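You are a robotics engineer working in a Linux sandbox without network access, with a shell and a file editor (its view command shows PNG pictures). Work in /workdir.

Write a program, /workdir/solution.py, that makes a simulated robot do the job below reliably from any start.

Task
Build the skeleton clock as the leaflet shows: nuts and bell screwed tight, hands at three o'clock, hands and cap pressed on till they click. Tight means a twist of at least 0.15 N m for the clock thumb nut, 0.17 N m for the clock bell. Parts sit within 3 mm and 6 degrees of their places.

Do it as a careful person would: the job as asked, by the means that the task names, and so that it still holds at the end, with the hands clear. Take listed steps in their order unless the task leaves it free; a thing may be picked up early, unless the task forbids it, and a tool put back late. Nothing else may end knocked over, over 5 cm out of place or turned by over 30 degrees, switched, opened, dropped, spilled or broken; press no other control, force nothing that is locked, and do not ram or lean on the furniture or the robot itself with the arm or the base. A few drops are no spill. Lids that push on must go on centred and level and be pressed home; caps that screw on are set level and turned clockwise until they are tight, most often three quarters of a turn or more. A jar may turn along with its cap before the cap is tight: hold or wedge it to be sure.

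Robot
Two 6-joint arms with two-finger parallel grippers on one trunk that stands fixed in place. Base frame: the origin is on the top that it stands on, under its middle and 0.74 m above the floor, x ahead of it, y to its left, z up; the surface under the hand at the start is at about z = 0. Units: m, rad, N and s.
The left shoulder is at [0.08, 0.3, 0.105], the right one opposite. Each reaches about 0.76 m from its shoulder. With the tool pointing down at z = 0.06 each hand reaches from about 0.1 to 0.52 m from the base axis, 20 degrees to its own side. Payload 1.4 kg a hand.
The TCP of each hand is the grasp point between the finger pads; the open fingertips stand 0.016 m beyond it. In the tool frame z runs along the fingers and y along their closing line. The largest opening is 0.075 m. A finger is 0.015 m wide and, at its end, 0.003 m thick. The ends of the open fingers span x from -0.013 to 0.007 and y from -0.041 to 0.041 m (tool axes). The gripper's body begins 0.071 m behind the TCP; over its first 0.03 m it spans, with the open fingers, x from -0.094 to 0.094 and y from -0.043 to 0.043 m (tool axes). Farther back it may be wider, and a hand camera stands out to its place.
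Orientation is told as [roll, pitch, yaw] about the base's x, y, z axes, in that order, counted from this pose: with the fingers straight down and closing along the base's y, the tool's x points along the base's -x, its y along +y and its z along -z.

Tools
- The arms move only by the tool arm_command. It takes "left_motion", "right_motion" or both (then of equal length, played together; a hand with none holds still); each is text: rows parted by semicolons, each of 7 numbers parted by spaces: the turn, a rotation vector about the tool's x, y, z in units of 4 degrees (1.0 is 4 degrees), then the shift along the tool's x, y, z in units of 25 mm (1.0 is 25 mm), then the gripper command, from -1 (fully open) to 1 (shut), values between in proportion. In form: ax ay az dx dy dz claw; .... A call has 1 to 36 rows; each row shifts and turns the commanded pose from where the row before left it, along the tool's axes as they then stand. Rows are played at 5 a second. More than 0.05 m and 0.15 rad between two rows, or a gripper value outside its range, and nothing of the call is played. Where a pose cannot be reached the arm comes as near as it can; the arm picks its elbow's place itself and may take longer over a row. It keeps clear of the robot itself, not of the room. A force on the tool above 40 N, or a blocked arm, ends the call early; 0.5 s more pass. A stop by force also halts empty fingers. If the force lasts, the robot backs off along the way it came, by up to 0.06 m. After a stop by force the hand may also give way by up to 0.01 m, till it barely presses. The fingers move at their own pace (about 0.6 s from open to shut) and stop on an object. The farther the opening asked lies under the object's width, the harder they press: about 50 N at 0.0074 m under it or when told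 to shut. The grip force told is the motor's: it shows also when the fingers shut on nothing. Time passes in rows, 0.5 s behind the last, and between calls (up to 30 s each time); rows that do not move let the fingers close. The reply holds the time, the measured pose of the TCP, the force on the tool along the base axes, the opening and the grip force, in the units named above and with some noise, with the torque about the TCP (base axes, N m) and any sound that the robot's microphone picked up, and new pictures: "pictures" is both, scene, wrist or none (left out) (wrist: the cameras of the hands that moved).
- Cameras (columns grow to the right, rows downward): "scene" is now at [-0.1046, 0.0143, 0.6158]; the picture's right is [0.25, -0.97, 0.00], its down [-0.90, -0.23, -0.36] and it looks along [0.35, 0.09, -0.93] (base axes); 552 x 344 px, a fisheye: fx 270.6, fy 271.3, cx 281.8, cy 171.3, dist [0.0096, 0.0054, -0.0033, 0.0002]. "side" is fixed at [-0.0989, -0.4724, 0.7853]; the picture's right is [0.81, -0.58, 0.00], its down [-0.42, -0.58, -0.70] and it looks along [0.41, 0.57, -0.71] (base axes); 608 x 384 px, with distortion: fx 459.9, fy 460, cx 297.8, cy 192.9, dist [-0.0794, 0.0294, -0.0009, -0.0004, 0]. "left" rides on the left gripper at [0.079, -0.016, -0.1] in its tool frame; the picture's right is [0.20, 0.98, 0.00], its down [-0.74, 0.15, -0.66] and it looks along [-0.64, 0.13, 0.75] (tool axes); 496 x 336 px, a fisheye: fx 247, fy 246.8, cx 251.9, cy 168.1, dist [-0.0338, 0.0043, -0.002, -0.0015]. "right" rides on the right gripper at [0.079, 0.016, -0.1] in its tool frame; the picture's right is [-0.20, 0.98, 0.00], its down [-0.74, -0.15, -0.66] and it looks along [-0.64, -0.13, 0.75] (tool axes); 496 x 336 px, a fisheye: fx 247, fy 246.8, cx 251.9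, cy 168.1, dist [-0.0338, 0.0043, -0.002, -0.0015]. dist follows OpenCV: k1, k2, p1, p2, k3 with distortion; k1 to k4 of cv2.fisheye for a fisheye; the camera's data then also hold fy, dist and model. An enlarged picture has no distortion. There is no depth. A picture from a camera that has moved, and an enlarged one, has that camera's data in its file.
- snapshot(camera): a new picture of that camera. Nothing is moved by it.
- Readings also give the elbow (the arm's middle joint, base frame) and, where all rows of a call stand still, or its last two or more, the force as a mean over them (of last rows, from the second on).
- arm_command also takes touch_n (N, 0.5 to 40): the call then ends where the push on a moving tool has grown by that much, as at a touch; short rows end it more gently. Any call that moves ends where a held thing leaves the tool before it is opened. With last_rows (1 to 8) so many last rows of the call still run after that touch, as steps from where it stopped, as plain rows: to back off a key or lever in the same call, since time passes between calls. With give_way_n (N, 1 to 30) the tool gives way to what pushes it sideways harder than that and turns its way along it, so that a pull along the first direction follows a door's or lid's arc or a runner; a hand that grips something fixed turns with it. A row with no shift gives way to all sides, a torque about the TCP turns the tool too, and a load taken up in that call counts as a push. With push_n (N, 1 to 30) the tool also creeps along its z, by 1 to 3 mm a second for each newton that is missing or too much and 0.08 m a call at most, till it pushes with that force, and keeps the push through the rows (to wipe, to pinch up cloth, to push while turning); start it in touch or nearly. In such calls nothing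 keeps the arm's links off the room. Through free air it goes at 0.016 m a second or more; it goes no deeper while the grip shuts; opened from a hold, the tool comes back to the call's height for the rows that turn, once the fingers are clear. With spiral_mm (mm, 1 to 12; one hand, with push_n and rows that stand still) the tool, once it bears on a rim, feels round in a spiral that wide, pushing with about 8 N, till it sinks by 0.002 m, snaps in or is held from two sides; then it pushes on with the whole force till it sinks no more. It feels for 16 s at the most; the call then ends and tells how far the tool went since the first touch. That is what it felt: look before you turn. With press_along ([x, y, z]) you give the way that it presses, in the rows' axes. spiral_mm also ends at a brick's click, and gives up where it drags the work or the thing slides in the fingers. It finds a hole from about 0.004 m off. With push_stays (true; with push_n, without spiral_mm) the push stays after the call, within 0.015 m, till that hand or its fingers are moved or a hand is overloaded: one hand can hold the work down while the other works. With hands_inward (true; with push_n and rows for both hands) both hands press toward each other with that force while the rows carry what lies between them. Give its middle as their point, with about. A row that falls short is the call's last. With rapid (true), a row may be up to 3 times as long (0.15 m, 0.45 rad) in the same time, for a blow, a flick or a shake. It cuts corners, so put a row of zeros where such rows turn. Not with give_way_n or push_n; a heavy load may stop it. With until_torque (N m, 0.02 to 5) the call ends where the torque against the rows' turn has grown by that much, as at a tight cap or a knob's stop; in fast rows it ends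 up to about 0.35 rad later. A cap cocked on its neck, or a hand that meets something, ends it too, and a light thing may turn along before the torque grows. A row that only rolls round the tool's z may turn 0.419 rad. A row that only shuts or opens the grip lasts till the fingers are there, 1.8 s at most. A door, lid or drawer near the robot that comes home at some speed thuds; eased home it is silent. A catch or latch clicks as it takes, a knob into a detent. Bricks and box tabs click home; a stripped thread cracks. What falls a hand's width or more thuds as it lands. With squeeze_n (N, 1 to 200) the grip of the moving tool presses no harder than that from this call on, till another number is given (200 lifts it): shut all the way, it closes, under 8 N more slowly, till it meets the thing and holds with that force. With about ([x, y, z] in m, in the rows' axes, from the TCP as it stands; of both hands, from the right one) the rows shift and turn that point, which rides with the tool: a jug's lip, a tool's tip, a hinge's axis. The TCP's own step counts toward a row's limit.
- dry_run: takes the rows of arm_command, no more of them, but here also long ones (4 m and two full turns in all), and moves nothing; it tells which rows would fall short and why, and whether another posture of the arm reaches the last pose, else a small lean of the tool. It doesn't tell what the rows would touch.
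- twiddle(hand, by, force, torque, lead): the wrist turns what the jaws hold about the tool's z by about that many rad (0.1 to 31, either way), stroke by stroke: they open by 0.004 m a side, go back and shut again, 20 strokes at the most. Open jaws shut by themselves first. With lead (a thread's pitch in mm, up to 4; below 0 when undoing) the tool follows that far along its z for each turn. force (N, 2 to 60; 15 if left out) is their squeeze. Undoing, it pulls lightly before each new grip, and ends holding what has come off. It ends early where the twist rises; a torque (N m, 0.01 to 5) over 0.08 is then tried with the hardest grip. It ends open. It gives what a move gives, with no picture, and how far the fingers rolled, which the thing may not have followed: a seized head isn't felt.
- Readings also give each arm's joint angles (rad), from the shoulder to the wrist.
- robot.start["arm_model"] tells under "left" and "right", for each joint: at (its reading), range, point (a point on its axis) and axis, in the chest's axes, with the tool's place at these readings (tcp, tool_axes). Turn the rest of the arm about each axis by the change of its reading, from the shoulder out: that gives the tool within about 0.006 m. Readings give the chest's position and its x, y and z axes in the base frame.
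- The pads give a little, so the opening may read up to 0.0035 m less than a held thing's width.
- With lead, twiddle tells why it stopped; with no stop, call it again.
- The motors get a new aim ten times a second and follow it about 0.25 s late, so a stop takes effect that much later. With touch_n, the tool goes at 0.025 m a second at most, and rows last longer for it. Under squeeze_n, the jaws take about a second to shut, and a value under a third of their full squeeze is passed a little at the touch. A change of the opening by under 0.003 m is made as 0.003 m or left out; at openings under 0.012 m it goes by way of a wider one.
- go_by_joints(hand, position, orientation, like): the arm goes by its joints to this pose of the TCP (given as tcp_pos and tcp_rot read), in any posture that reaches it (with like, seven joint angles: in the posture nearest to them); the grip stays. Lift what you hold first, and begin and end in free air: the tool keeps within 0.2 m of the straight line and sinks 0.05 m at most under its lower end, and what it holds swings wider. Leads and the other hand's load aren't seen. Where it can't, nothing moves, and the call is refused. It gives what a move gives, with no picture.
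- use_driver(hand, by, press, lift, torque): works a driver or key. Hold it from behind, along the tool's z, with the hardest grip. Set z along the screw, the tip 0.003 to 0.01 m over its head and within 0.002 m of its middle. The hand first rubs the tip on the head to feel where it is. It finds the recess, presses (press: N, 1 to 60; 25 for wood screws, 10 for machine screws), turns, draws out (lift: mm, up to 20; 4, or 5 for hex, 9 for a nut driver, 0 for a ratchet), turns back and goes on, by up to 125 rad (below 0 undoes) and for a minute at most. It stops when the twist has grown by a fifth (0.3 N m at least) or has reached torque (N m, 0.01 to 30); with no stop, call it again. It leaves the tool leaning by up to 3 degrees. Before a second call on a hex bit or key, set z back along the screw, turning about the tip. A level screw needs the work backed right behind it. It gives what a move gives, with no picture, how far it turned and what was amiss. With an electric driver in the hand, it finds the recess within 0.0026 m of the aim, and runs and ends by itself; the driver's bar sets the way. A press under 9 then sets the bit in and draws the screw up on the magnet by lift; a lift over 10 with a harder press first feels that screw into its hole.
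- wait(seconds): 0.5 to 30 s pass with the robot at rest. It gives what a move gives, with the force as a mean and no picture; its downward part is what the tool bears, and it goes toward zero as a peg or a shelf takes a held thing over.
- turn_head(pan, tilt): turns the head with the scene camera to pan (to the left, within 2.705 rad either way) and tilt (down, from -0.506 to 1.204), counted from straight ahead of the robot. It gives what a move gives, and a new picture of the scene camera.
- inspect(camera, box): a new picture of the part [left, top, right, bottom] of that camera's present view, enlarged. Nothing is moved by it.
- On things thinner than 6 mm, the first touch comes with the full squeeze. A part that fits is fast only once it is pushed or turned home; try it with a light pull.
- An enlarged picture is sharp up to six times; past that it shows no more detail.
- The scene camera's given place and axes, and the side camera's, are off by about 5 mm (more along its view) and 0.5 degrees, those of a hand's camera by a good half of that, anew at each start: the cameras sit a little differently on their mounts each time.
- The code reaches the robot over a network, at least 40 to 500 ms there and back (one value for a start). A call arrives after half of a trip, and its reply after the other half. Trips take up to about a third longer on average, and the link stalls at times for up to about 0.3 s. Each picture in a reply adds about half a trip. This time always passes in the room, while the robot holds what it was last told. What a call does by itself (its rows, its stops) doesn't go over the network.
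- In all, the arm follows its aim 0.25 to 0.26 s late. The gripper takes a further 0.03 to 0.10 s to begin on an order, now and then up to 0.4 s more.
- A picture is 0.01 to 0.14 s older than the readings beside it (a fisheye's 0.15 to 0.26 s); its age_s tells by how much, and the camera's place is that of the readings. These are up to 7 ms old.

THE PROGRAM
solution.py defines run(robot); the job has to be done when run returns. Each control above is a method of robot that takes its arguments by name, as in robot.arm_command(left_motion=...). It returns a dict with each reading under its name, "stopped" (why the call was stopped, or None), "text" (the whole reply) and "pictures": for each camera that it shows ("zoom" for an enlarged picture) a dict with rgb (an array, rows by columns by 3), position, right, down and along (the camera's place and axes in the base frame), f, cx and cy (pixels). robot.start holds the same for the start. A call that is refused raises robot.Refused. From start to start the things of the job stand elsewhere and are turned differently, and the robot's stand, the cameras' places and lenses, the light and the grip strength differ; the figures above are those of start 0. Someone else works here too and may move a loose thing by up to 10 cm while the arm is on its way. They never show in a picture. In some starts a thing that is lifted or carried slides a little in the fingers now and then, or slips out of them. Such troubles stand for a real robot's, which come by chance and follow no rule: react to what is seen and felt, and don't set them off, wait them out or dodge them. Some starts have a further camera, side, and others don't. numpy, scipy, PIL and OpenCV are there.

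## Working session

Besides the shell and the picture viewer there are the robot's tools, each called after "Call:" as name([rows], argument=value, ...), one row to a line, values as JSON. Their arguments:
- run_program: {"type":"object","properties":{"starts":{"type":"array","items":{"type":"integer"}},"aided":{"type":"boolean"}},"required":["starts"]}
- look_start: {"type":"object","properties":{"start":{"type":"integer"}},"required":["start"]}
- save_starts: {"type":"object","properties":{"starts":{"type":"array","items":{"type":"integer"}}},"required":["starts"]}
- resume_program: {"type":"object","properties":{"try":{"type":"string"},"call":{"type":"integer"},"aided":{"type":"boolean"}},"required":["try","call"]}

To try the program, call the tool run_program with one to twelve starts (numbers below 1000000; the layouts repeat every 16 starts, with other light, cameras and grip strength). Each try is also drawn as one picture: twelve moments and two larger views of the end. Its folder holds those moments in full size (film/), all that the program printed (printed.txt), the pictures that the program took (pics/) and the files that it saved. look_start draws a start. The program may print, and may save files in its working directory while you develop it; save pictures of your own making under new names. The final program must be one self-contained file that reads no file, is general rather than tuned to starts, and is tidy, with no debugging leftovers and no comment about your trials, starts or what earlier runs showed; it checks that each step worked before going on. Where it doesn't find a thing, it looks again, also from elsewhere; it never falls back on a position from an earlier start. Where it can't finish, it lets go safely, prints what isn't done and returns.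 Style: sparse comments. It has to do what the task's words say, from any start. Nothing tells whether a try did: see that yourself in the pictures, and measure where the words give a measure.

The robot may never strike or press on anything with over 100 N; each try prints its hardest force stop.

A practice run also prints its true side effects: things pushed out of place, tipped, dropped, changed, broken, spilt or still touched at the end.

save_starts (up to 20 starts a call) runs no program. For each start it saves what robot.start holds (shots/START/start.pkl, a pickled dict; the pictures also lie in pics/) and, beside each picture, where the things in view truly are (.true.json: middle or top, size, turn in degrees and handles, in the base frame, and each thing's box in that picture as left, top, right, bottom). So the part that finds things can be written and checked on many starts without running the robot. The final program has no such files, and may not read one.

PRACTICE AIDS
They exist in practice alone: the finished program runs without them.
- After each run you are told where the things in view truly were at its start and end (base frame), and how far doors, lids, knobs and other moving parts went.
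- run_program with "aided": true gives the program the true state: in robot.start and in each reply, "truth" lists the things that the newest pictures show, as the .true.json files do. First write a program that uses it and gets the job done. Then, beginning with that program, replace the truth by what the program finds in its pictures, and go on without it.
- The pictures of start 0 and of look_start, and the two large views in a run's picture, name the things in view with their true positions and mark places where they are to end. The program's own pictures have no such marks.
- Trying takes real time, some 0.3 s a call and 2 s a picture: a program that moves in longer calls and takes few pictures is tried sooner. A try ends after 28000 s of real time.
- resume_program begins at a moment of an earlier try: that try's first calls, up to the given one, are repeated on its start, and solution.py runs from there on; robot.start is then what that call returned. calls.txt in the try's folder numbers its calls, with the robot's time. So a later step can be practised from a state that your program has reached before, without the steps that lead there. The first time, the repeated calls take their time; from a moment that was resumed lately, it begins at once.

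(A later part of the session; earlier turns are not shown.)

```bash
cd /workdir; cat src/f_bench.py
```

```text
# ---------------------------------------------------------------- the bench

SHEET = np.array([(.56 * z, y, z) for z in range(0, 270, 12) for y in range(-216, 217, 12)], float)
KITS = Shape().block(-122, 18, 440, 470, 0, 20).block(-110, 30, 470, 640, 0, 80)
KITS.block(-105, -15, -500, -420, 0, 45).block(-130, 0, -590, -510, 0, 130)
NEIGHBOURS = [(-130, 435, 25, 900), (-900, 560, 900, 900), (-110, -900, -5, -420), (-900, -900, 900, -470), (220, -900, 900, -390)]
RACKS = [(-100, 85, 180, 405), (-30, -240, 200, -100)]
PEGS = Shape().block(-70, 150, 115, 375, 0, 22).skin() - DECK * UP


def within(points, zones):
    u, v, _ = points.T
    return np.any([(a < u) & (u < c) & (b < v) & (v < d) for a, b, c, d in zones], 0)


def neighbours():
    """The other kits on the bench and their leaflets, as they stand round the clock's base."""
    sheets = [carry(M, SHEET) for M in (at(5, -669), at(365, -600, 0, np.pi), at(235, 795))]
    return np.vstack([KITS.skin(), *sheets]) - DECK * UP


class Bench:
    """What is known to stand on the bench, and moves that keep clear of it."""

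    def __init__(self, robot):
        self.robot = robot
        self.left, self.right = Arm(robot, 'left'), Arm(robot, 'right')
        self.clock, self.base, self.site, self.leaflet, self.rails = base_shape(), None, None, None, None
        self.things, self.fixed, self.ghosts, self.kits, self.cramped = [], [], [], neighbours(), 0

    def idle(self, arm):
        """The other arm, and where it waits while this one works."""
        other, bearing = (self.right, .1) if arm is self.left else (self.left, .9)
        return other, other.posture(bearing, 190, 165)

    def cloud(self, arm, but=None, now=False):
        """Points on everything that the arm's hand must not touch, with the other arm as it is now or parked."""
        other, parked = self.idle(arm)
        body = Shape().rod(48, 0, 50).rod(105, 130, 450, *(other.tool if now else parked)[:2, 3])
        body.rod(40, 0, 60, *arm.foot).rod(45, 0, 100, *other.foot).rod(60, 100, 400, *other.foot)
        things = [carry(thing.place, thing.part.skin) for thing in self.things if thing is not but and thing.sure]
        kits, pegs = carry(self.site, self.kits), carry(self.site, PEGS)
        if but is not None:
            kits = kits[norm(kits - but.middle, axis=1) > (but.part.radius + 30 * self.cramped) * bool(self.cramped)]
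            pegs = pegs[norm(pegs - but.middle, axis=1) > but.part.radius + 35 + 30 * self.cramped]
        return np.vstack([body.skin(), carry(self.leaflet, SHEET), carry(self.base, self.clock.skin()), kits, pegs, *things])

    @staticmethod
    def room(tool, gap, cloud, load=None):
        """How far the hand, and a load given as points in tool axes, keep from the cloud and the top."""
        gripper = Gripper(gap)
        near = carry(inv(tool), cloud)
        near = near[(abs(near - (0, 0, -100)) < (130, 130, 180)).all(1)]
        room = min(gripper.distance(near).min(initial=50), gripper.lowest(tool))
        return room if load is None else min(room, cKDTree(load).query(near, distance_upper_bound=50)[0].min(initial=50))

    def go(self, arm, goal, load=None, but=None, then=()):
        """Takes the hand to goal by the first way that has room enough; then are poses that have to follow."""
        cloud, ways = self.cloud(arm, but, True), []
        hang = 0 if load is None else max(carry(goal, UP * TIP)[2] - carry(goal, load)[:, 2].min(), 0)
        onward = [arm.solve(M)[0] for M in then]
        for rise, drop, tuck in ((75, 75, None), (75, 130, None), (130, 75, None), (130, 130, None), (135, 135, 300), (130, 75, 280), (75, 130, 280),
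                                 (150, 150, 200), (75, 75, 260), (130, 0, 240), (0, 130, 240), (0, 0, None)):
            legs = arm.route(goal, rise + hang, drop + hang, tuck)
            path = [arm.q, *sum(legs, [])]
            rooms = [min(self.room(arm.true_chain(q)[0], arm.gap, cloud, load), arm.elbow_room(q, cloud) + 10) for q in path]
            steps = np.arange(len(rooms))
            want = np.minimum(np.minimum(rooms[0] + 2 * steps, rooms[-1] + 2 * steps[::-1]) - 3, 15)
            lack = (want - rooms).max()
            if lack <= 0 and arm.allows(path + onward):
                break
            if 0 < lack < 12:
                ways.append((lack, legs, path))
        else:
            legs = next((legs for _, legs, path in sorted(ways, key=lambda way: way[0]) if arm.allows(path + onward)), None)
            if legs is None:
                raise Trouble('there is no clear way')
        stopped = arm.follow(*legs, fine=False)
        if stopped:
            print('   STOP', (rise, drop, tuck), round(lack, 1), 'q', arm.q.round(2), 'elbow', arm.elbow_room(arm.q).round(), 'tip', carry(arm.tool, TIP * UP).round(), 'goal', arm.solve(goal)[0].round(2), 'least', round(min(map(arm.elbow_room, path))), [arm.reply[arm.side + '_elbow']])  #DBG
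            raise Trouble(stopped)

    def goes(self, *args, **options):
        try:
            self.go(*args, **options)
        except Trouble as trouble:
            print('   no go:', trouble)  #DBG
            return False
        return True

    def use(self, arm):
        """Parks the other arm."""
        other, parked = self.idle(arm)
        if apart(other.tool, parked) > 30:
            self.go(other, parked)

    def viewpoints(self, arm, point):
        """Poses from which point is seen from well above and clear of the fingers, each from another side."""
        cloud, rays = self.cloud(arm), []
        for turn in (0, .8, -.8, 1.5, -1.5):
            for aside, (height, lean) in product((0, .45, -.45), ((140, .1), (140, .25), (130, .45), (105, -.05), (75, -.35))):
                tool = tool_at((0, 0, height), arm.bearing(point) + turn, lean)
                camera = tool @ arm.eye
                ray = camera[:3, :3] @ (aside, -.36, 1)
                goal = at(*(point - camera[:3, 3] - ray * (point[2] - camera[2, 3]) / ray[2])[:2]) @ tool
                if arm.radius(goal[:3, 3]) < 160 or any(norm(ray - other) < .33 for other in rays):
                    continue
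                if self.room(goal, arm.gap, cloud) > 20 and arm.ease(cloud, goal) > .2 and arm.elbow_room(arm.solve(goal)[0], cloud) > 12:
                    rays.append(ray)
                    yield goal
                    break

    def view(self, arm, point, radius, skip=0):
        self.use(arm)
        for goal in islice(self.viewpoints(arm, point), skip, None):
            if self.goes(arm, goal):
                return arm.look(point, radius)
        return None

    def overlook(self, shape, middle, span, radius, step, z, turn):
        """Where the head's camera sees a big level thing within span of middle and turned by up to turn."""
        lens = self.robot.turn_head(pan=.2, tilt=.85)['pictures']['scene']
        shot = enlarge(self.robot, 'scene', lens, carry(inv(shot_pose(lens)), middle), radius)
        picture = Picture(shot, shot_pose(shot))
        stances = [at(0, 0, z, yaw) for yaw in np.arange(-turn, turn + .01, .07)]
        places = best_places(picture, shape, stances, grid(middle, span, step), step, 4, 2.5 * step)
        if not places:
            raise Trouble('the head camera does not make out the kit')
        fit = best_of(Fit(shape, M, [picture], (10, 10, 3, .003, .003, .05), step) for _, M in places)
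        print('overlook %.2f' % fit.score, fit.pose[:3, 3].round(1), np.degrees(yaw_of(fit.pose)).round(2))  #DBG
        return level(fit.pose, z)

    def see_plate(self, middle, place=None):
        """Looks for the front plate round middle, unless its rough place is known; tells whether it is there."""
        if place is None:
            picture = self.view(self.left, middle, 210) or self.view(self.right, middle, 210)
            place = picture and plate_in(picture, middle)
            if place is None:
                return False
        picture = self.view(self.left, place[:3, 3], 150) or self.view(self.right, place[:3, 3], 150)
        fit = picture and fit_widely(picture, PLATE.shape, place, 15)
        dbg('plate', picture, PLATE, fit, place)  #DBG
        if not fit or fit.score < .5:
            return False
        place = level(fit.pose) if tilt_of(fit.pose) < .04 else fit.pose
        self.things = [thing for thing in self.things if thing.part is not PLATE] + [Thing(PLATE, place, fit.score)]
        return True

    def calibrate(self, arm, shape, place):
        """Learns the arm's errors from views of a big thing at place; tells whether the views agree."""
        self.use(arm)
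        arm.errors = 0 * arm.errors
        arm.see_fingers()
        sights, cloud, spread = [], self.cloud(arm), np.inf
        for x, y, turn, lean in ((0, 0, 0, .1), (0, 0, 1.1, 0), (-10, 20, -1.6, 0), (30, 0, -.8, .45), (-40, 0, .6, -.25),
                                 (-10, 40, -.9, -.1), (50, 10, .7, .3), (0, -40, 1.5, .1), (-30, -20, -.3, .3)):
            heading = arm.bearing(place[:3, 3])
            goal = tool_at(carry(at(*place[:2, 3], 140, heading), (x, y, 0)), heading + turn, lean)
            goal = arm.true_chain(arm.solve(goal, stiff=15., margin=.08)[0])[0]
            if self.room(goal, arm.gap, cloud) < 18 or arm.ease(cloud, goal) < 0 or not self.goes(arm, goal):
                continue
            if arm.fingertips[0] < .87:
                arm.see_fingers()
            picture = arm.look(carry(place, (10, 0, 0)), 135)
            fit = fit_widely(picture, shape, place, 54 if len(sights) < 3 else 12)
            if fit.score > .5:
                sights.append((arm.q, inv(picture.camera) @ fit.pose))
                spread = arm.adjust(sights, place)
        print('calibrated', arm.side, len(sights), 'spread %.2f' % spread, 'tips %.2f' % arm.fingertips[0], (arm.errors / arm.DOUBT).round(1), arm.errors[16:].round(1))  #DBG
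        return len(sights) > 3 and spread < 4

    def cells(self, arm):
        """The spots round the base that are this arm's to search, ring by ring."""
        spots = []
        for ring, radius in enumerate(range(125, 680, 103)):
            for bearing in np.linspace(-2.2, 2.2, int(4.4 * radius / 115) + 2)[::(-1) ** ring]:
                spot = carry(at(*arm.foot, 15, bearing), (radius, 0, 0))
                u, v, _ = carry(inv(self.site), spot)
                behind, aside, _ = carry(inv(self.leaflet), spot)
                taken = abs(v) < 40 and -40 < u < 130 or behind > 20 and abs(aside) < 190 or v < -430 or v > 440 and -90 < u < 20
                if arm is self.nearer(spot) and not taken and np.hypot(u, v) < 500 and -30 < spot[0] < 700 and norm(spot[:2]) > 50:
                    spots.append(spot)
        return spots

    def nearer(self, point):
        """The arm to look at a point; the left one, which does the building, has the first choice."""
        return self.left if self.left.radius(point) < max(400, self.right.radius(point)) else self.right

    def floors(self, points):
        """Which points are over the open bench, clear of the leaflets and the other kits, and which over the clock."""
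        behind, aside, up = carry(inv(self.leaflet), points).T
        clock = within(carry(inv(self.base), points), [(-88, -81, 165, 81)])
        taken = clock | within(carry(inv(self.site), points), NEIGHBOURS)
        return ~taken & ((behind < .56 * up - 4) | (abs(aside) > 225)) & (points[:, 0] > -70), clock

    def on_top(self, points):
        """Which points are on the bench's own top."""
        return self.floors(points)[0] & ~within(carry(inv(self.site), points), RACKS)

    def tiles(self, spots, skip=0):
        """Pictures of the spots, each of which is 15 mm over the floor that it is meant for."""
        for spot in spots:
            picture = self.view(self.nearer(spot), spot, 110, skip)
            if picture:
                yield spot, picture

    def notice(self, tiles, parts, tipped):
        """Adds what the tiles show of these parts to the known things."""
        for part, (spot, picture) in product(parts, tiles):
            spots = disc(spot, 90, 2.5) + (spot[2] - 15) * UP
            built = [thing for thing in self.fixed if thing.heights.max() > spot[2] - 3]
            for thing in sightings(picture, part, spots[self.floors(spots + 10 * UP)[int(spot[2] > 20)]], 2.5, tipped):
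                if not any(map(thing.resembles, self.ghosts)) and not any(other.explains(thing) for other in built):
                    self.things.append(thing)
        self.things = sift(self.things)

    def loose(self, part, sure=True):
        return sorted((thing for thing in self.things if thing.part is part and thing.sure == sure), key=lambda thing: -thing.score)

    def forget(self, thing):
        self.things = [other for other in self.things if other is not thing]

    def examine(self, thing, arm=None):
        """Looks at a doubtful thing from several sides; gives it as it truly lies, if it is there."""
        part, arm = thing.part, arm or self.nearer(thing.middle)
        if part is PLATE:
            return self.see_plate(thing.middle) and self.loose(PLATE)[0]
        self.use(arm)
        goals = (goal for goal in self.viewpoints(arm, thing.middle) if self.goes(arm, goal))
        pictures = [arm.look(thing.middle, part.reach + 30) for _ in islice(goals, 3)]
        spots = disc(thing.middle, 20, 1.5) + max(thing.heights.min() - 4, 0) * UP
        guesses = [seen for picture, tipped in product(pictures[:2], (False, True))
                   for seen in sightings(picture, part, spots, 1.5, tipped)[:3]]
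        seen = agreed(part, [thing] + guesses, pictures) if pictures else None
        for picture in pictures:  #DBG
            dbg('examine', picture, part, type('F', (), dict(pose=seen.place, score=seen.score, count=0)), thing.place)  #DBG
        self.forget(thing)
        if not seen or seen.score < .56 + .08 * (part.colour == 'black') or any(map(seen.is_within, self.fixed + self.loose(part))):
            self.ghosts.append(thing)
            return None
        if part is DIAL:
            seen.place = twelve_ahead(pictures[0], seen.place)
        self.things = sift(self.things + [seen])
        return seen

    def confirm(self, part, least):
        """Examines the likeliest doubtful sightings of a part till one holds good."""
        return any(self.examine(thing) for thing in self.loose(part, False)[:3] if thing.score > least and thing in self.things)

    def search(self, part, spots, skip=0):
        """Looks at the spots till one more such part is surely seen."""
        if part is PLATE:
            return any(map(self.see_plate, spots[skip::3]))
        for tile, tipped in ((tile, tipped) for tile in self.tiles(spots, skip) for tipped in (False, True)):
            self.notice([tile], [part], tipped)
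            if self.confirm(part, .62):
                return True
        return self.confirm(part, .48)

    def seek(self, part, middle):
        """Looks round a spot, on the bench and on the clock, for a part that has moved or fallen."""
        spots = [(middle[0] + r * np.cos(way), middle[1] + r * np.sin(way), 15) for r, n in ((0, 1), (85, 5)) for way in circle(n)]
        if apart(at(*middle), self.base @ at(40, 0)) < 200:
            tops = (25, 45, 72)[:1 + (len(self.fixed) > 1) + (len(self.fixed) > 9)]
            spots[1:1] = [carry(level(self.base, top), (u, 0, 15)) for top, u in product(tops, (-15, 95))]
        self.ghosts = []
        return self.search(part, np.array(spots))

    def see_clock(self):
        """Finds the base and the leaflet, and calibrates the left arm on the base."""
        for _ in range(3):
            self.base = self.site = self.overlook(self.clock, (320, 150, 25), (90, 170), 260, 5, DECK, .42)
            self.leaflet = self.overlook(leaflet_shape(), carry(self.base, (250, 0, 100)), (70, 160), 330, 8, 0, .14)
            if self.calibrate(self.left, self.clock, self.base):
                break
            self.use(self.right)
        else:
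            raise Trouble('the left camera does not make out the clock')
        pictures = list(filter(None, (self.view(self.left, carry(self.leaflet, (15, y, 25)), 130) for y in (190, -190))))
        fit = best_of(Fit(leaflet_shape(), self.leaflet, pictures, (12, 12, 1, .01, .02, .04), 4, start=self.leaflet @ at(*spot))
                      for spot in grid((0, 0), 10, 10))
        if fit.score > .6:
            self.leaflet = level(fit.pose, 0)

    def first_tiles(self, arm):
        """Pictures of the arm's share of the bench, from which it also learns how the top looks to its camera."""
        tiles, colours = list(self.tiles(self.cells(arm))), []
        for spot, picture in tiles:
            points = disc(spot, 100, 8)
            colours += list(picture.colours(points)[self.on_top(points) & picture.inside(points)])
        arm.grey = np.median(colours, 0)
        for spot, picture in tiles:
            picture.grey = arm.grey
            keep_tile(spot, picture)  #DBG
        return tiles

    def survey(self):
        """Calibrates both arms and looks over the whole bench."""
        self.see_clock()
        tiles = self.first_tiles(self.left)
        self.use(self.right)
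        self.use(self.left)
        middle = carry(self.base, (90, -180, 0))
        self.rails = self.overlook(PLATE.shape, middle, 110, 230, 5, 12, .42)
        if not any((self.see_plate(middle, self.rails) or self.seek(PLATE, middle))
                   and self.calibrate(self.right, PLATE.shape, self.loose(PLATE)[0].place) for _ in range(3)):
            raise Trouble('the front plate does not show')
        tiles += self.first_tiles(self.right)
        self.notice(tiles, LOOSE, False)
        for thing in self.things:
            thing.sure |= thing.score > .7 and tilt_of(thing.place) < .06 and thing.part is not PILLAR
        for tipped, part in product((None, False, True), LOOSE):
            if tipped is not None and len(self.loose(part)) < part.count:
                self.notice(tiles, [part], tipped)
            while len(self.loose(part)) < part.count and self.confirm(part, .5):
                pass
        self.things = [thing for thing in self.things if thing.sure]
```

```bash
cd /workdir; cat src/g_hands.py
```

```text
# ---------------------------------------------------------------- picking and placing

LEANS = (.1, .18, .25, .32, -.05, .4, -.2, .55, -.35, .7, -.48, -.6, .85, -.8, -.95, 1.)
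WAYS = circle(24)


def backed(tool, by):
    return tool @ at(0, 0, -by)


def turned_like(M, other):
    """M, turned about its own z to be nearest to the other."""
    R = M[:3, :3].T @ other[:3, :3]
    return M @ at(0, 0, 0, np.arctan2(R[1, 0] - R[0, 1], R[0, 0] + R[1, 1]))


def clearance(tool, thing):
    """How far the tool has to draw back for its fingertips to be higher than the thing."""
    return max(thing.heights.max() - Gripper(0).lowest_finger(tool), 0) / max(-tool[2, 2], .5)


class Grip:
    """A way to hold a part by a waist; grasp is the TCP's pose in the part's axes."""

    def __init__(self, part, waist, grasp, worth=1.):
        self.part, self.waist, self.grasp, self.worth, self.merit = part, waist, grasp, worth, None

    def restings(self, spot, liking):
        """The best ways to leave the part on a spot, as (worth, goals); the more upright it ends there, the better."""
        part, yaw = self.part, heading_of(self.grasp)
        if part is PLATE:
            return [(self.worth, self, lambda: [(spot, 1)])]
        x, _, z = (at(0, 0, 0, -yaw) @ self.grasp)[:3, 2]
        rests, leans = part.topples(yaw), wrap(np.arctan2(x, -z) - TILTS)
        worths = np.exp(-1.2 * abs(rests) - .8 * abs(wrap(TILTS - rests))) * (1 - .2 * abs(leans - .1))
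        worths *= (abs(leans) < 1) & (rests == np.roll(rests, 1)) & (rests == np.roll(rests, -1))

        def goals(tilt):
            M = part.standing(pose(turn=(0, tilt, 0)) @ at(0, 0, -part.height / 2, -yaw))
            drop = max(1 - Gripper(self.waist.width + 8).lowest_finger(M @ self.grasp), 0)
            for way in WAYS:
                goal = at(*spot[:2], drop, way) @ M
                yield goal, liking(goal) * np.exp(-drop / 8)

        return [(self.worth * worths[i], self, partial(goals, TILTS[i])) for i in np.argsort(-worths)[:5] if worths[i]]

    def seatings(self, seat, eye):
        """The same for its seat, on which a round part may be turned any way; of another, much should show from eye."""
        part, turns = self.part, WAYS - heading_of(self.grasp)
        worth = self.worth * (1 - (lean_of(self.grasp) / .66) ** 2)
        if part.keyed:
            rim = part.shape.edges[norm(part.shape.edges[:, :2], axis=1) > .4 * part.radius, :3]
            hidden = Gripper(self.waist.width).hides(carry(inv(self.grasp), rim), eye) | part.shape.hides(rim, carry(self.grasp, eye))
            turns, worth = [0], worth * (1 - .7 * hidden.mean() ** 2)
        return [(worth, self, lambda: ((seat @ at(0, 0, 0, turn), 1) for turn in turns))]


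def grips(thing, waists):
    """All ways in which the fingers fit round these waists of a thing and keep over what it lies on."""
    part, found, bottom = thing.part, [], thing.heights.min()
    first = np.arctan2(thing.place[2, 1], thing.place[2, 0]) if np.sin(tilt_of(thing.place)) > .05 else 0
    floor, leeway = (-1, 10) if part is PLATE else (bottom + 1.5, 5)
    for (rank, waist), yaw in product(enumerate(waists), (np.pi / 2, -np.pi / 2) if part is PLATE else first + WAYS):
        x, y, z = (thing.place @ at(0, 0, 0, yaw))[2, :3]
        for lean in LEANS if abs(y) < .3 else ():
            tool = thing.place @ waist.grasp(yaw, lean + np.arctan2(-x, z))
            lift = max(floor - Gripper(waist.width + 12).lowest_finger(tool), 0)
            grasp = inv(thing.place) @ raised(tool, lift)
            own = carry(inv(grasp), part.points)
            if lift < leeway and all(Gripper(waist.width + by).finger_distance(own).min() > .9 for by in (3, 12)):
                found.append(Grip(part, waist, grasp, .8 ** rank * (1 - .2 * abs(lean - .1) - .5 * abs(y) - .04 * lift)))
    return found


class Handler(Bench):
    """Finds, picks up and sets down parts. While a part is held, hold is its pose in tool axes."""
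    holder = held = hold = width = None
    barred = ()

    def find(self, part):
        """The loose parts of that kind, nearest first; if none is known, the bench is searched again."""
        for skip, arm in product((0, 1, 2), (self.left, self.right)):
            if self.loose(part) or self.confirm(part, .5):
                break
            print(f'Searching for the {part.name}.')
            self.ghosts = []
            self.search(part, self.cells(arm), skip)
        if not self.loose(part):
            raise Lost(f'the {part.name} is not to be found')
        return sorted(self.loose(part), key=lambda thing: self.left.radius(thing.middle) + 500 * (thing.score < .65))

    def locate(self, arm, thing, span):
        """Looks closely at a thing and corrects its place; tells whether it is there."""
        part, before = thing.part, thing.place
        picture = arm.look(thing.middle, part.reach + span + 6)
        loose = part.doubt(span, 4, .08)
        fits = [Fit(part.shape, before, [picture], loose, 2)]
        if span > 5 or fits[0].score < .6:
            stances = [at(0, 0, z) @ at(*-before[:2, 3]) @ before for z in range(-9, 10, 3)]
            for _, M in best_places(picture, part.rough, stances, grid(before[:2, 3], max(span, 8), 1.5), 1.5, 5, 4):
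                fits.append(Fit(part.shape, M, [picture], loose, 1.5))
        fit = max(fits, key=lambda fit: rating(picture, part, fit) * min(fit.count / 60, 1) - .002 * (fit.pose - before)[2, 3] ** 2)
        if tilt_of(fit.pose) < .05:
            fit = Fit(part.shape, level(fit.pose), [picture], part.doubt(2, 3, .004), .7)
        dbg('locate', picture, part, fit, before)  #DBG
        if max(rating(picture, part, fit), fit.score - .1) < (.36 if norm((fit.pose - before)[:3, 3]) < 3.5 else .5):
            return False
        place = twelve_ahead(picture, fit.pose) if part is DIAL else fit.pose
        thing.place, thing.eye = place if part.keyed else turned_like(place, before), picture.camera[:3, 3]
        self.things = [other for other in self.things if other is thing or other.part is PLATE
                       or norm(other.middle - thing.middle) > min(part.radius, 12) + min(other.part.radius, 12) - 4]
        return True

    def merit(self, arm, tool, start, gap, cloud):
        """How good it is to come straight from start to tool: 1 at best, not above 0 if it can't be done."""
        heading = wrap(heading_of(tool) - arm.bearing(tool[:3, 3]))
        if -tool[2, 2] < .45 or Gripper(gap).lowest(tool) < 4 or abs(heading) > 2.3:
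            return -1.
        ease = arm.ease(cloud, tool, start)
        room = min(self.room(M, gap, cloud) for M in (start, (start + tool) / 2, tool)) + min(self.cramped, 4) if ease > 0 else 0
        return -1. if room < 1 else min(ease, room / 5) * (1 - .04 * abs(heading))

    def plan(self, arm, thing, options, rise):
        """The best (merit, grip, goal) among the options for taking the thing to a goal from rise above it."""
        cloud, known, best = self.cloud(arm, thing), {}, (0., None, None)
        for worth, grip, goals in sorted(options, key=lambda option: -option[0]):
            if best[0] > .85 * worth:
                break
            if grip.merit is None:
                tool = thing.place @ grip.grasp
                barred = any(apart(bar, tool) < 25 and norm(turn_of(inv(bar) @ tool)) < .4 for bar in self.barred)
                grip.merit = 0 if barred else self.merit(arm, tool, backed(tool, clearance(tool, thing) + 12), grip.waist.width + 12, cloud)
            for goal, liking in goals() if grip.merit > .05 and worth * grip.merit > best[0] else ():
                tool = goal @ grip.grasp
                key = grip.waist, *np.round(tool[:3] * (12, 12, 12, .25)).ravel()
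                if key not in known:
                    known[key] = self.merit(arm, tool, raised(tool, rise), grip.waist.width + 7, cloud)
                merit = worth * liking * (min(grip.merit, known[key]) + .1 * (grip.merit + known[key])) / 1.2
                if known[key] > .05 and merit > best[0]:
                    best = merit, grip, goal
        return best

    def pick(self, arm, thing, grip):
        """Takes the thing up; if it is not as planned, notes what was seen and gives up."""
        part, planned, grasp, width = thing.part, thing.place, grip.grasp, grip.waist.width
        clear = clearance(planned @ grasp, thing)
        print('pick', arm.side, part.name, thing.middle.round(), 'tilt %.0f' % np.degrees(tilt_of(planned)), 'waist', part.waists.index(grip.waist), 'lean %.2f' % -np.arcsin((planned @ grasp)[2, 0]), 'merit %.2f' % grip.merit)  #DBG
        self.use(arm)
        arm.open(min(width + 13, 75))
        self.barred += planned @ grasp,
        self.go(arm, backed(planned @ grasp, clear + 22), then=[planned @ grasp], but=thing)
        for span, back in (20, clear + 6), (4, clear + 3):
            if not self.locate(arm, thing, span):
                self.forget(thing)
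                self.seek(part, thing.middle)
                raise Trouble(f'the {part.name} is not where it was')
            if norm(turn_of(inv(planned) @ thing.place)) > .15 or apart(planned, thing.place) > 15:
                self.examine(thing, arm)
                raise Trouble(f'the {part.name} lies otherwise than it seemed')
            arm.settle(backed(thing.place @ grasp, back), 1.)
        if arm.feel(thing.place @ grasp) > (4 if part is PLATE else 2.5):
            st(arm, 'blocked')  #DBG
            arm.move(backed(arm.tool, clear + 10), pace=15)
            raise Trouble(f'something is in the way by the {part.name}')
        self.locate(arm, thing, 2)
        arm.settle(thing.place @ grasp, 1.5, 1)
        arm.shut()
        st(arm, 'shut')  #DBG
        if not -4 < arm.gap - width < 1.5:
            self.release(arm, width + 13, clear + 10)
            self.examine(thing, arm)
            raise Trouble(f'the fingers missed the {part.name}')
        self.forget(thing)
        self.holder, self.held, self.hold, self.width = arm, part, inv(arm.tool) @ thing.place, width
        self.hold[1, 3] -= carry(self.hold, UP * grip.waist.height)[1]
        self.barred, self.cramped = (), 0
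        arm.follow(arm.column(arm.tool, arm.q, carry(arm.tool, TIP * UP)[2] + 30)[1:], pace=12)
        self.check_hold(arm, part)

    def check_hold(self, arm, part, picture=None):
        """Measures how the part sits in the fingers."""
        if self.slipped:
            raise Trouble(f'the {part.name} has slipped from the fingers')
        guess = arm.tool @ self.hold
        picture = picture or arm.look(carry(guess, UP * part.height / 2), part.reach + 10)
        fit = Fit(part.shape, guess, [picture], part.doubt(1.5, 1.5, .02), 1.5)
        pivot = arm.tool @ at(0, 0, TIP - 4)
        for enough, turns in (.6, (-.3, -.15, 0, .15, .3)), (.45, (-.9, -.75, -.6, -.45, .45, .6, .75, .9)):
            if fit.score < enough:
                starts = [pivot @ pose((x, 0, z), (0, turn, 0)) @ inv(pivot) @ guess for x, z, turn in product((-3, 0, 3), (-3, 0, 3, 6), turns)]
                other = best_of(Fit(part.shape, M, [picture], part.doubt(2, 2, .08), 1.5) for M in starts)
                fit = other if other.score > max(fit.score + .08, 1 - enough) else fit
        dbg('hold', picture, part, fit, guess)  #DBG
        if fit.score > .4:
            ray, back = fit.pose[:3, 3] - picture.camera[:3, 3], (guess - fit.pose)[:3, 3]
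            blur = (.02 + .25 * norm(ray) / picture.f) * norm(ray) / part.reach
            slide = .5 + norm(np.cross(back, ray)) / norm(ray)
            self.hold = inv(arm.tool) @ at(*ray * (back @ ray) / (ray @ ray) * blur ** 2 / (blur ** 2 + slide ** 2)) @ fit.pose

    def release(self, arm, gap, back):
        arm.relax()
        arm.open(min(gap, 75))
        self.holder = self.hold = None
        arm.follow([arm.solve(backed(arm.tool, by), arm.q, stiff=60.)[0] for by in np.linspace(0, back, 5)[1:]], pace=12)

    def let_go(self, arm, margin):
        thing = Thing(self.held, arm.tool @ self.hold)
        self.release(arm, self.width + 8, clearance(arm.tool, thing) + margin)
        return thing

    @property
    def slipped(self):
        return self.holder is not None and self.holder.gap < self.width - 5

    def recover(self, look=True):
        """After a failed try: stands a part that is still held on the bench, or looks for one that fell."""
        arm, part = self.holder, self.held
        if self.slipped:
            middle = carry(arm.tool @ self.hold, UP * part.height / 2)
            self.release(arm, self.width + 8, 25)
            if look:
                self.seek(part, middle)
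        elif arm:
            self.set_down(arm, part, islice(self.free_spots(arm, Thing(part, arm.tool @ self.hold)), 8))
        elif self.left.claw > .5:
            self.left.open(self.left.gap + 13)

    def bring(self, arm, part, goal, rise):
        """Lifts the held part off any pin that it is on, and carries it to rise above goal."""
        place, rods = inv(self.base) @ arm.tool @ self.hold, self.clock.rods
        lift = rods[norm(rods[:, :2] - place[:2, 3], axis=1) < 4, 4].max(initial=-99) + 5 - place[2, 3]
        if lift > 1:
            arm.follow(arm.column(arm.tool, arm.q, carry(arm.tool, TIP * UP)[2] + lift)[1:], pace=8)
        self.go(arm, raised(goal, rise) @ inv(self.hold), carry(self.hold, part.skin), then=[goal @ inv(self.hold)])
        self.check_hold(arm, part)

    def set_down(self, arm, part, spots, liking=lambda goal: 1.):
        """Leaves the held part, as upright as it can, on the first of the spots that will do; gives it as it then lies."""
        grip = Grip(part, Waist(self.width, 0), inv(self.hold))
        grip.merit = 1.
        for spot in spots:
            merit, _, goal = self.plan(arm, None, grip.restings(spot, liking), 15)
            if merit:
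                break
        else:
            raise Trouble(f'there is no room to put the {part.name} down')
        print('put', goal[:3, 3].round(), 'tilt %.0f' % np.degrees(tilt_of(goal)), 'lean %.2f' % -np.arcsin((goal @ grip.grasp)[2, 0]), 'merit %.2f' % merit)  #DBG
        upright = -self.hold[2, 2] > .6 and tilt_of(goal) < .05 and self.width == part.waist.width
        self.bring(arm, part, goal, 14)
        arm.feel(raised(goal, -4) @ inv(self.hold), 5)
        st(arm, 'set down')  #DBG
        thing = self.let_go(arm, 20)
        self.things.append(thing)
        if not (upright and self.locate(arm, thing, 8) or self.examine(thing)):
            self.seek(part, thing.middle)

    def free_spots(self, arm, thing):
        """Free spots that the arm and the left one reach, the handiest first; for the front plate, its pose on the rails."""
        if thing.part is PLATE:
            yield self.rails
            return
        spots = grid((250, 150), (150, 400), 15)
        room = cKDTree(self.cloud(arm, thing)[:, :2]).query(spots[:, :2])[0] - max(thing.part.reach, 22)
        left, own = (np.array([some.radius(spot) for spot in spots]) for some in (self.left, arm))
        cost = np.maximum(abs(left - 290), abs(own - 290)) + .1 * norm(spots - self.base[:3, 3], axis=1) - 2 * np.minimum(room, 30)
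        cost[~self.on_top(spots) | (room < 8) | (np.maximum(left, own) > 430) | (np.minimum(left, own) < 170)] = np.inf
        while np.isfinite(cost.min()):
            spot = spots[cost.argmin()]
            cost[norm(spots - spot, axis=1) < 35] = np.inf
            yield spot

    def is_bare(self, arm, spot, thing):
        """Whether a look shows nothing on the spot, but maybe the thing itself."""
        radius = max(thing.part.reach + 8, 28)
        if norm((thing.middle - spot)[:2]) < radius + thing.part.reach + 15 and thing.heights.min() < 5:
            return True
        picture = self.view(arm, spot, radius + 25)
        if not picture:
            return False
        points = disc(spot, radius, 2)
        points = points[picture.inside(points) & ~Gripper(arm.gap + 4).hides(carry(inv(arm.tool), points), arm.eye[:3, 3])]
        if len(points) < radius ** 2 / 3:
            return False
        colours = picture.colours(points) + 1
        r, g, b = (colours / np.median(colours, 0)).T
        odd = (abs(r - b) > .09 * (r + g + b)) | (abs(np.log((r + g + b) / 3)) > .55)
        print('   bare', spot, len(points), odd.mean().round(3))  #DBG
        return odd.mean() < .01

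    def prospects(self, thing, seat):
        """A measure of how well the left hand could go on with the thing from a pose: stand it up, or take it to the seat."""
        part, cloud, known = thing.part, self.cloud(self.left, thing), {}

        def liking(goal):
            tilt, key = tilt_of(goal), tuple(np.round(np.r_[5 * goal[:3, 2], goal[:2, 3] / 15]))
            if np.sin(tilt) < .4:
                turn = yaw_of(inv(seat) @ goal) - self.left.bearing(goal[:3, 3]) + self.left.bearing(seat[:3, 3])
                return .65 + .35 * np.cos(turn) if part.keyed else 1.
            if key not in known:
                yaw, lean = np.arctan2(goal[2, 1], goal[2, 0]), min(.37 * tilt, .58)
                tools = [goal @ part.waist.grasp(*way) for way in ((yaw, lean - tilt), (yaw + np.pi, tilt - lean))]
                known[key] = max(self.merit(self.left, tool, backed(tool, 25), part.waist.width + 12, cloud) for tool in tools)
            return .4 + .6 * max(known[key], 0)

        return liking

    def stagings(self, thing, liking):
        """Arms and grips for the thing, and spots to take it to; those that leave it best come first."""
        ways = {arm: grips(thing, thing.part.waists) for arm in sorted((self.left, self.right), key=lambda arm: arm.radius(thing.middle))}
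        for least, arm in product((.35, .09, 0), ways):
            for spot in islice(self.free_spots(arm, thing), 16):
                options = [option for way in ways[arm] for option in way.restings(spot, liking) if option[0] > least]
                merit, grip, _ = self.plan(arm, thing, options, 15)
                ways[arm] = [way for way in ways[arm] if way.merit is None or way.merit > .05]
                if merit > least:
                    yield arm, grip, spot

    def stage(self, thing, seat):
        """Moves the thing to a bare spot, and there turns it nearer to how the left hand can take it to its seat."""
        part, liking = thing.part, self.prospects(thing, seat)
        for arm, grip, spot in islice(self.stagings(thing, liking), 12):
            if part is PLATE or self.is_bare(arm, spot, thing):
                self.pick(arm, thing, grip)
                return self.set_down(arm, part, [spot], liking)
        self.barred, self.cramped = (), self.cramped + 1
        self.examine(thing)
        raise Trouble(f'there is no way to take the {part.name}')
```

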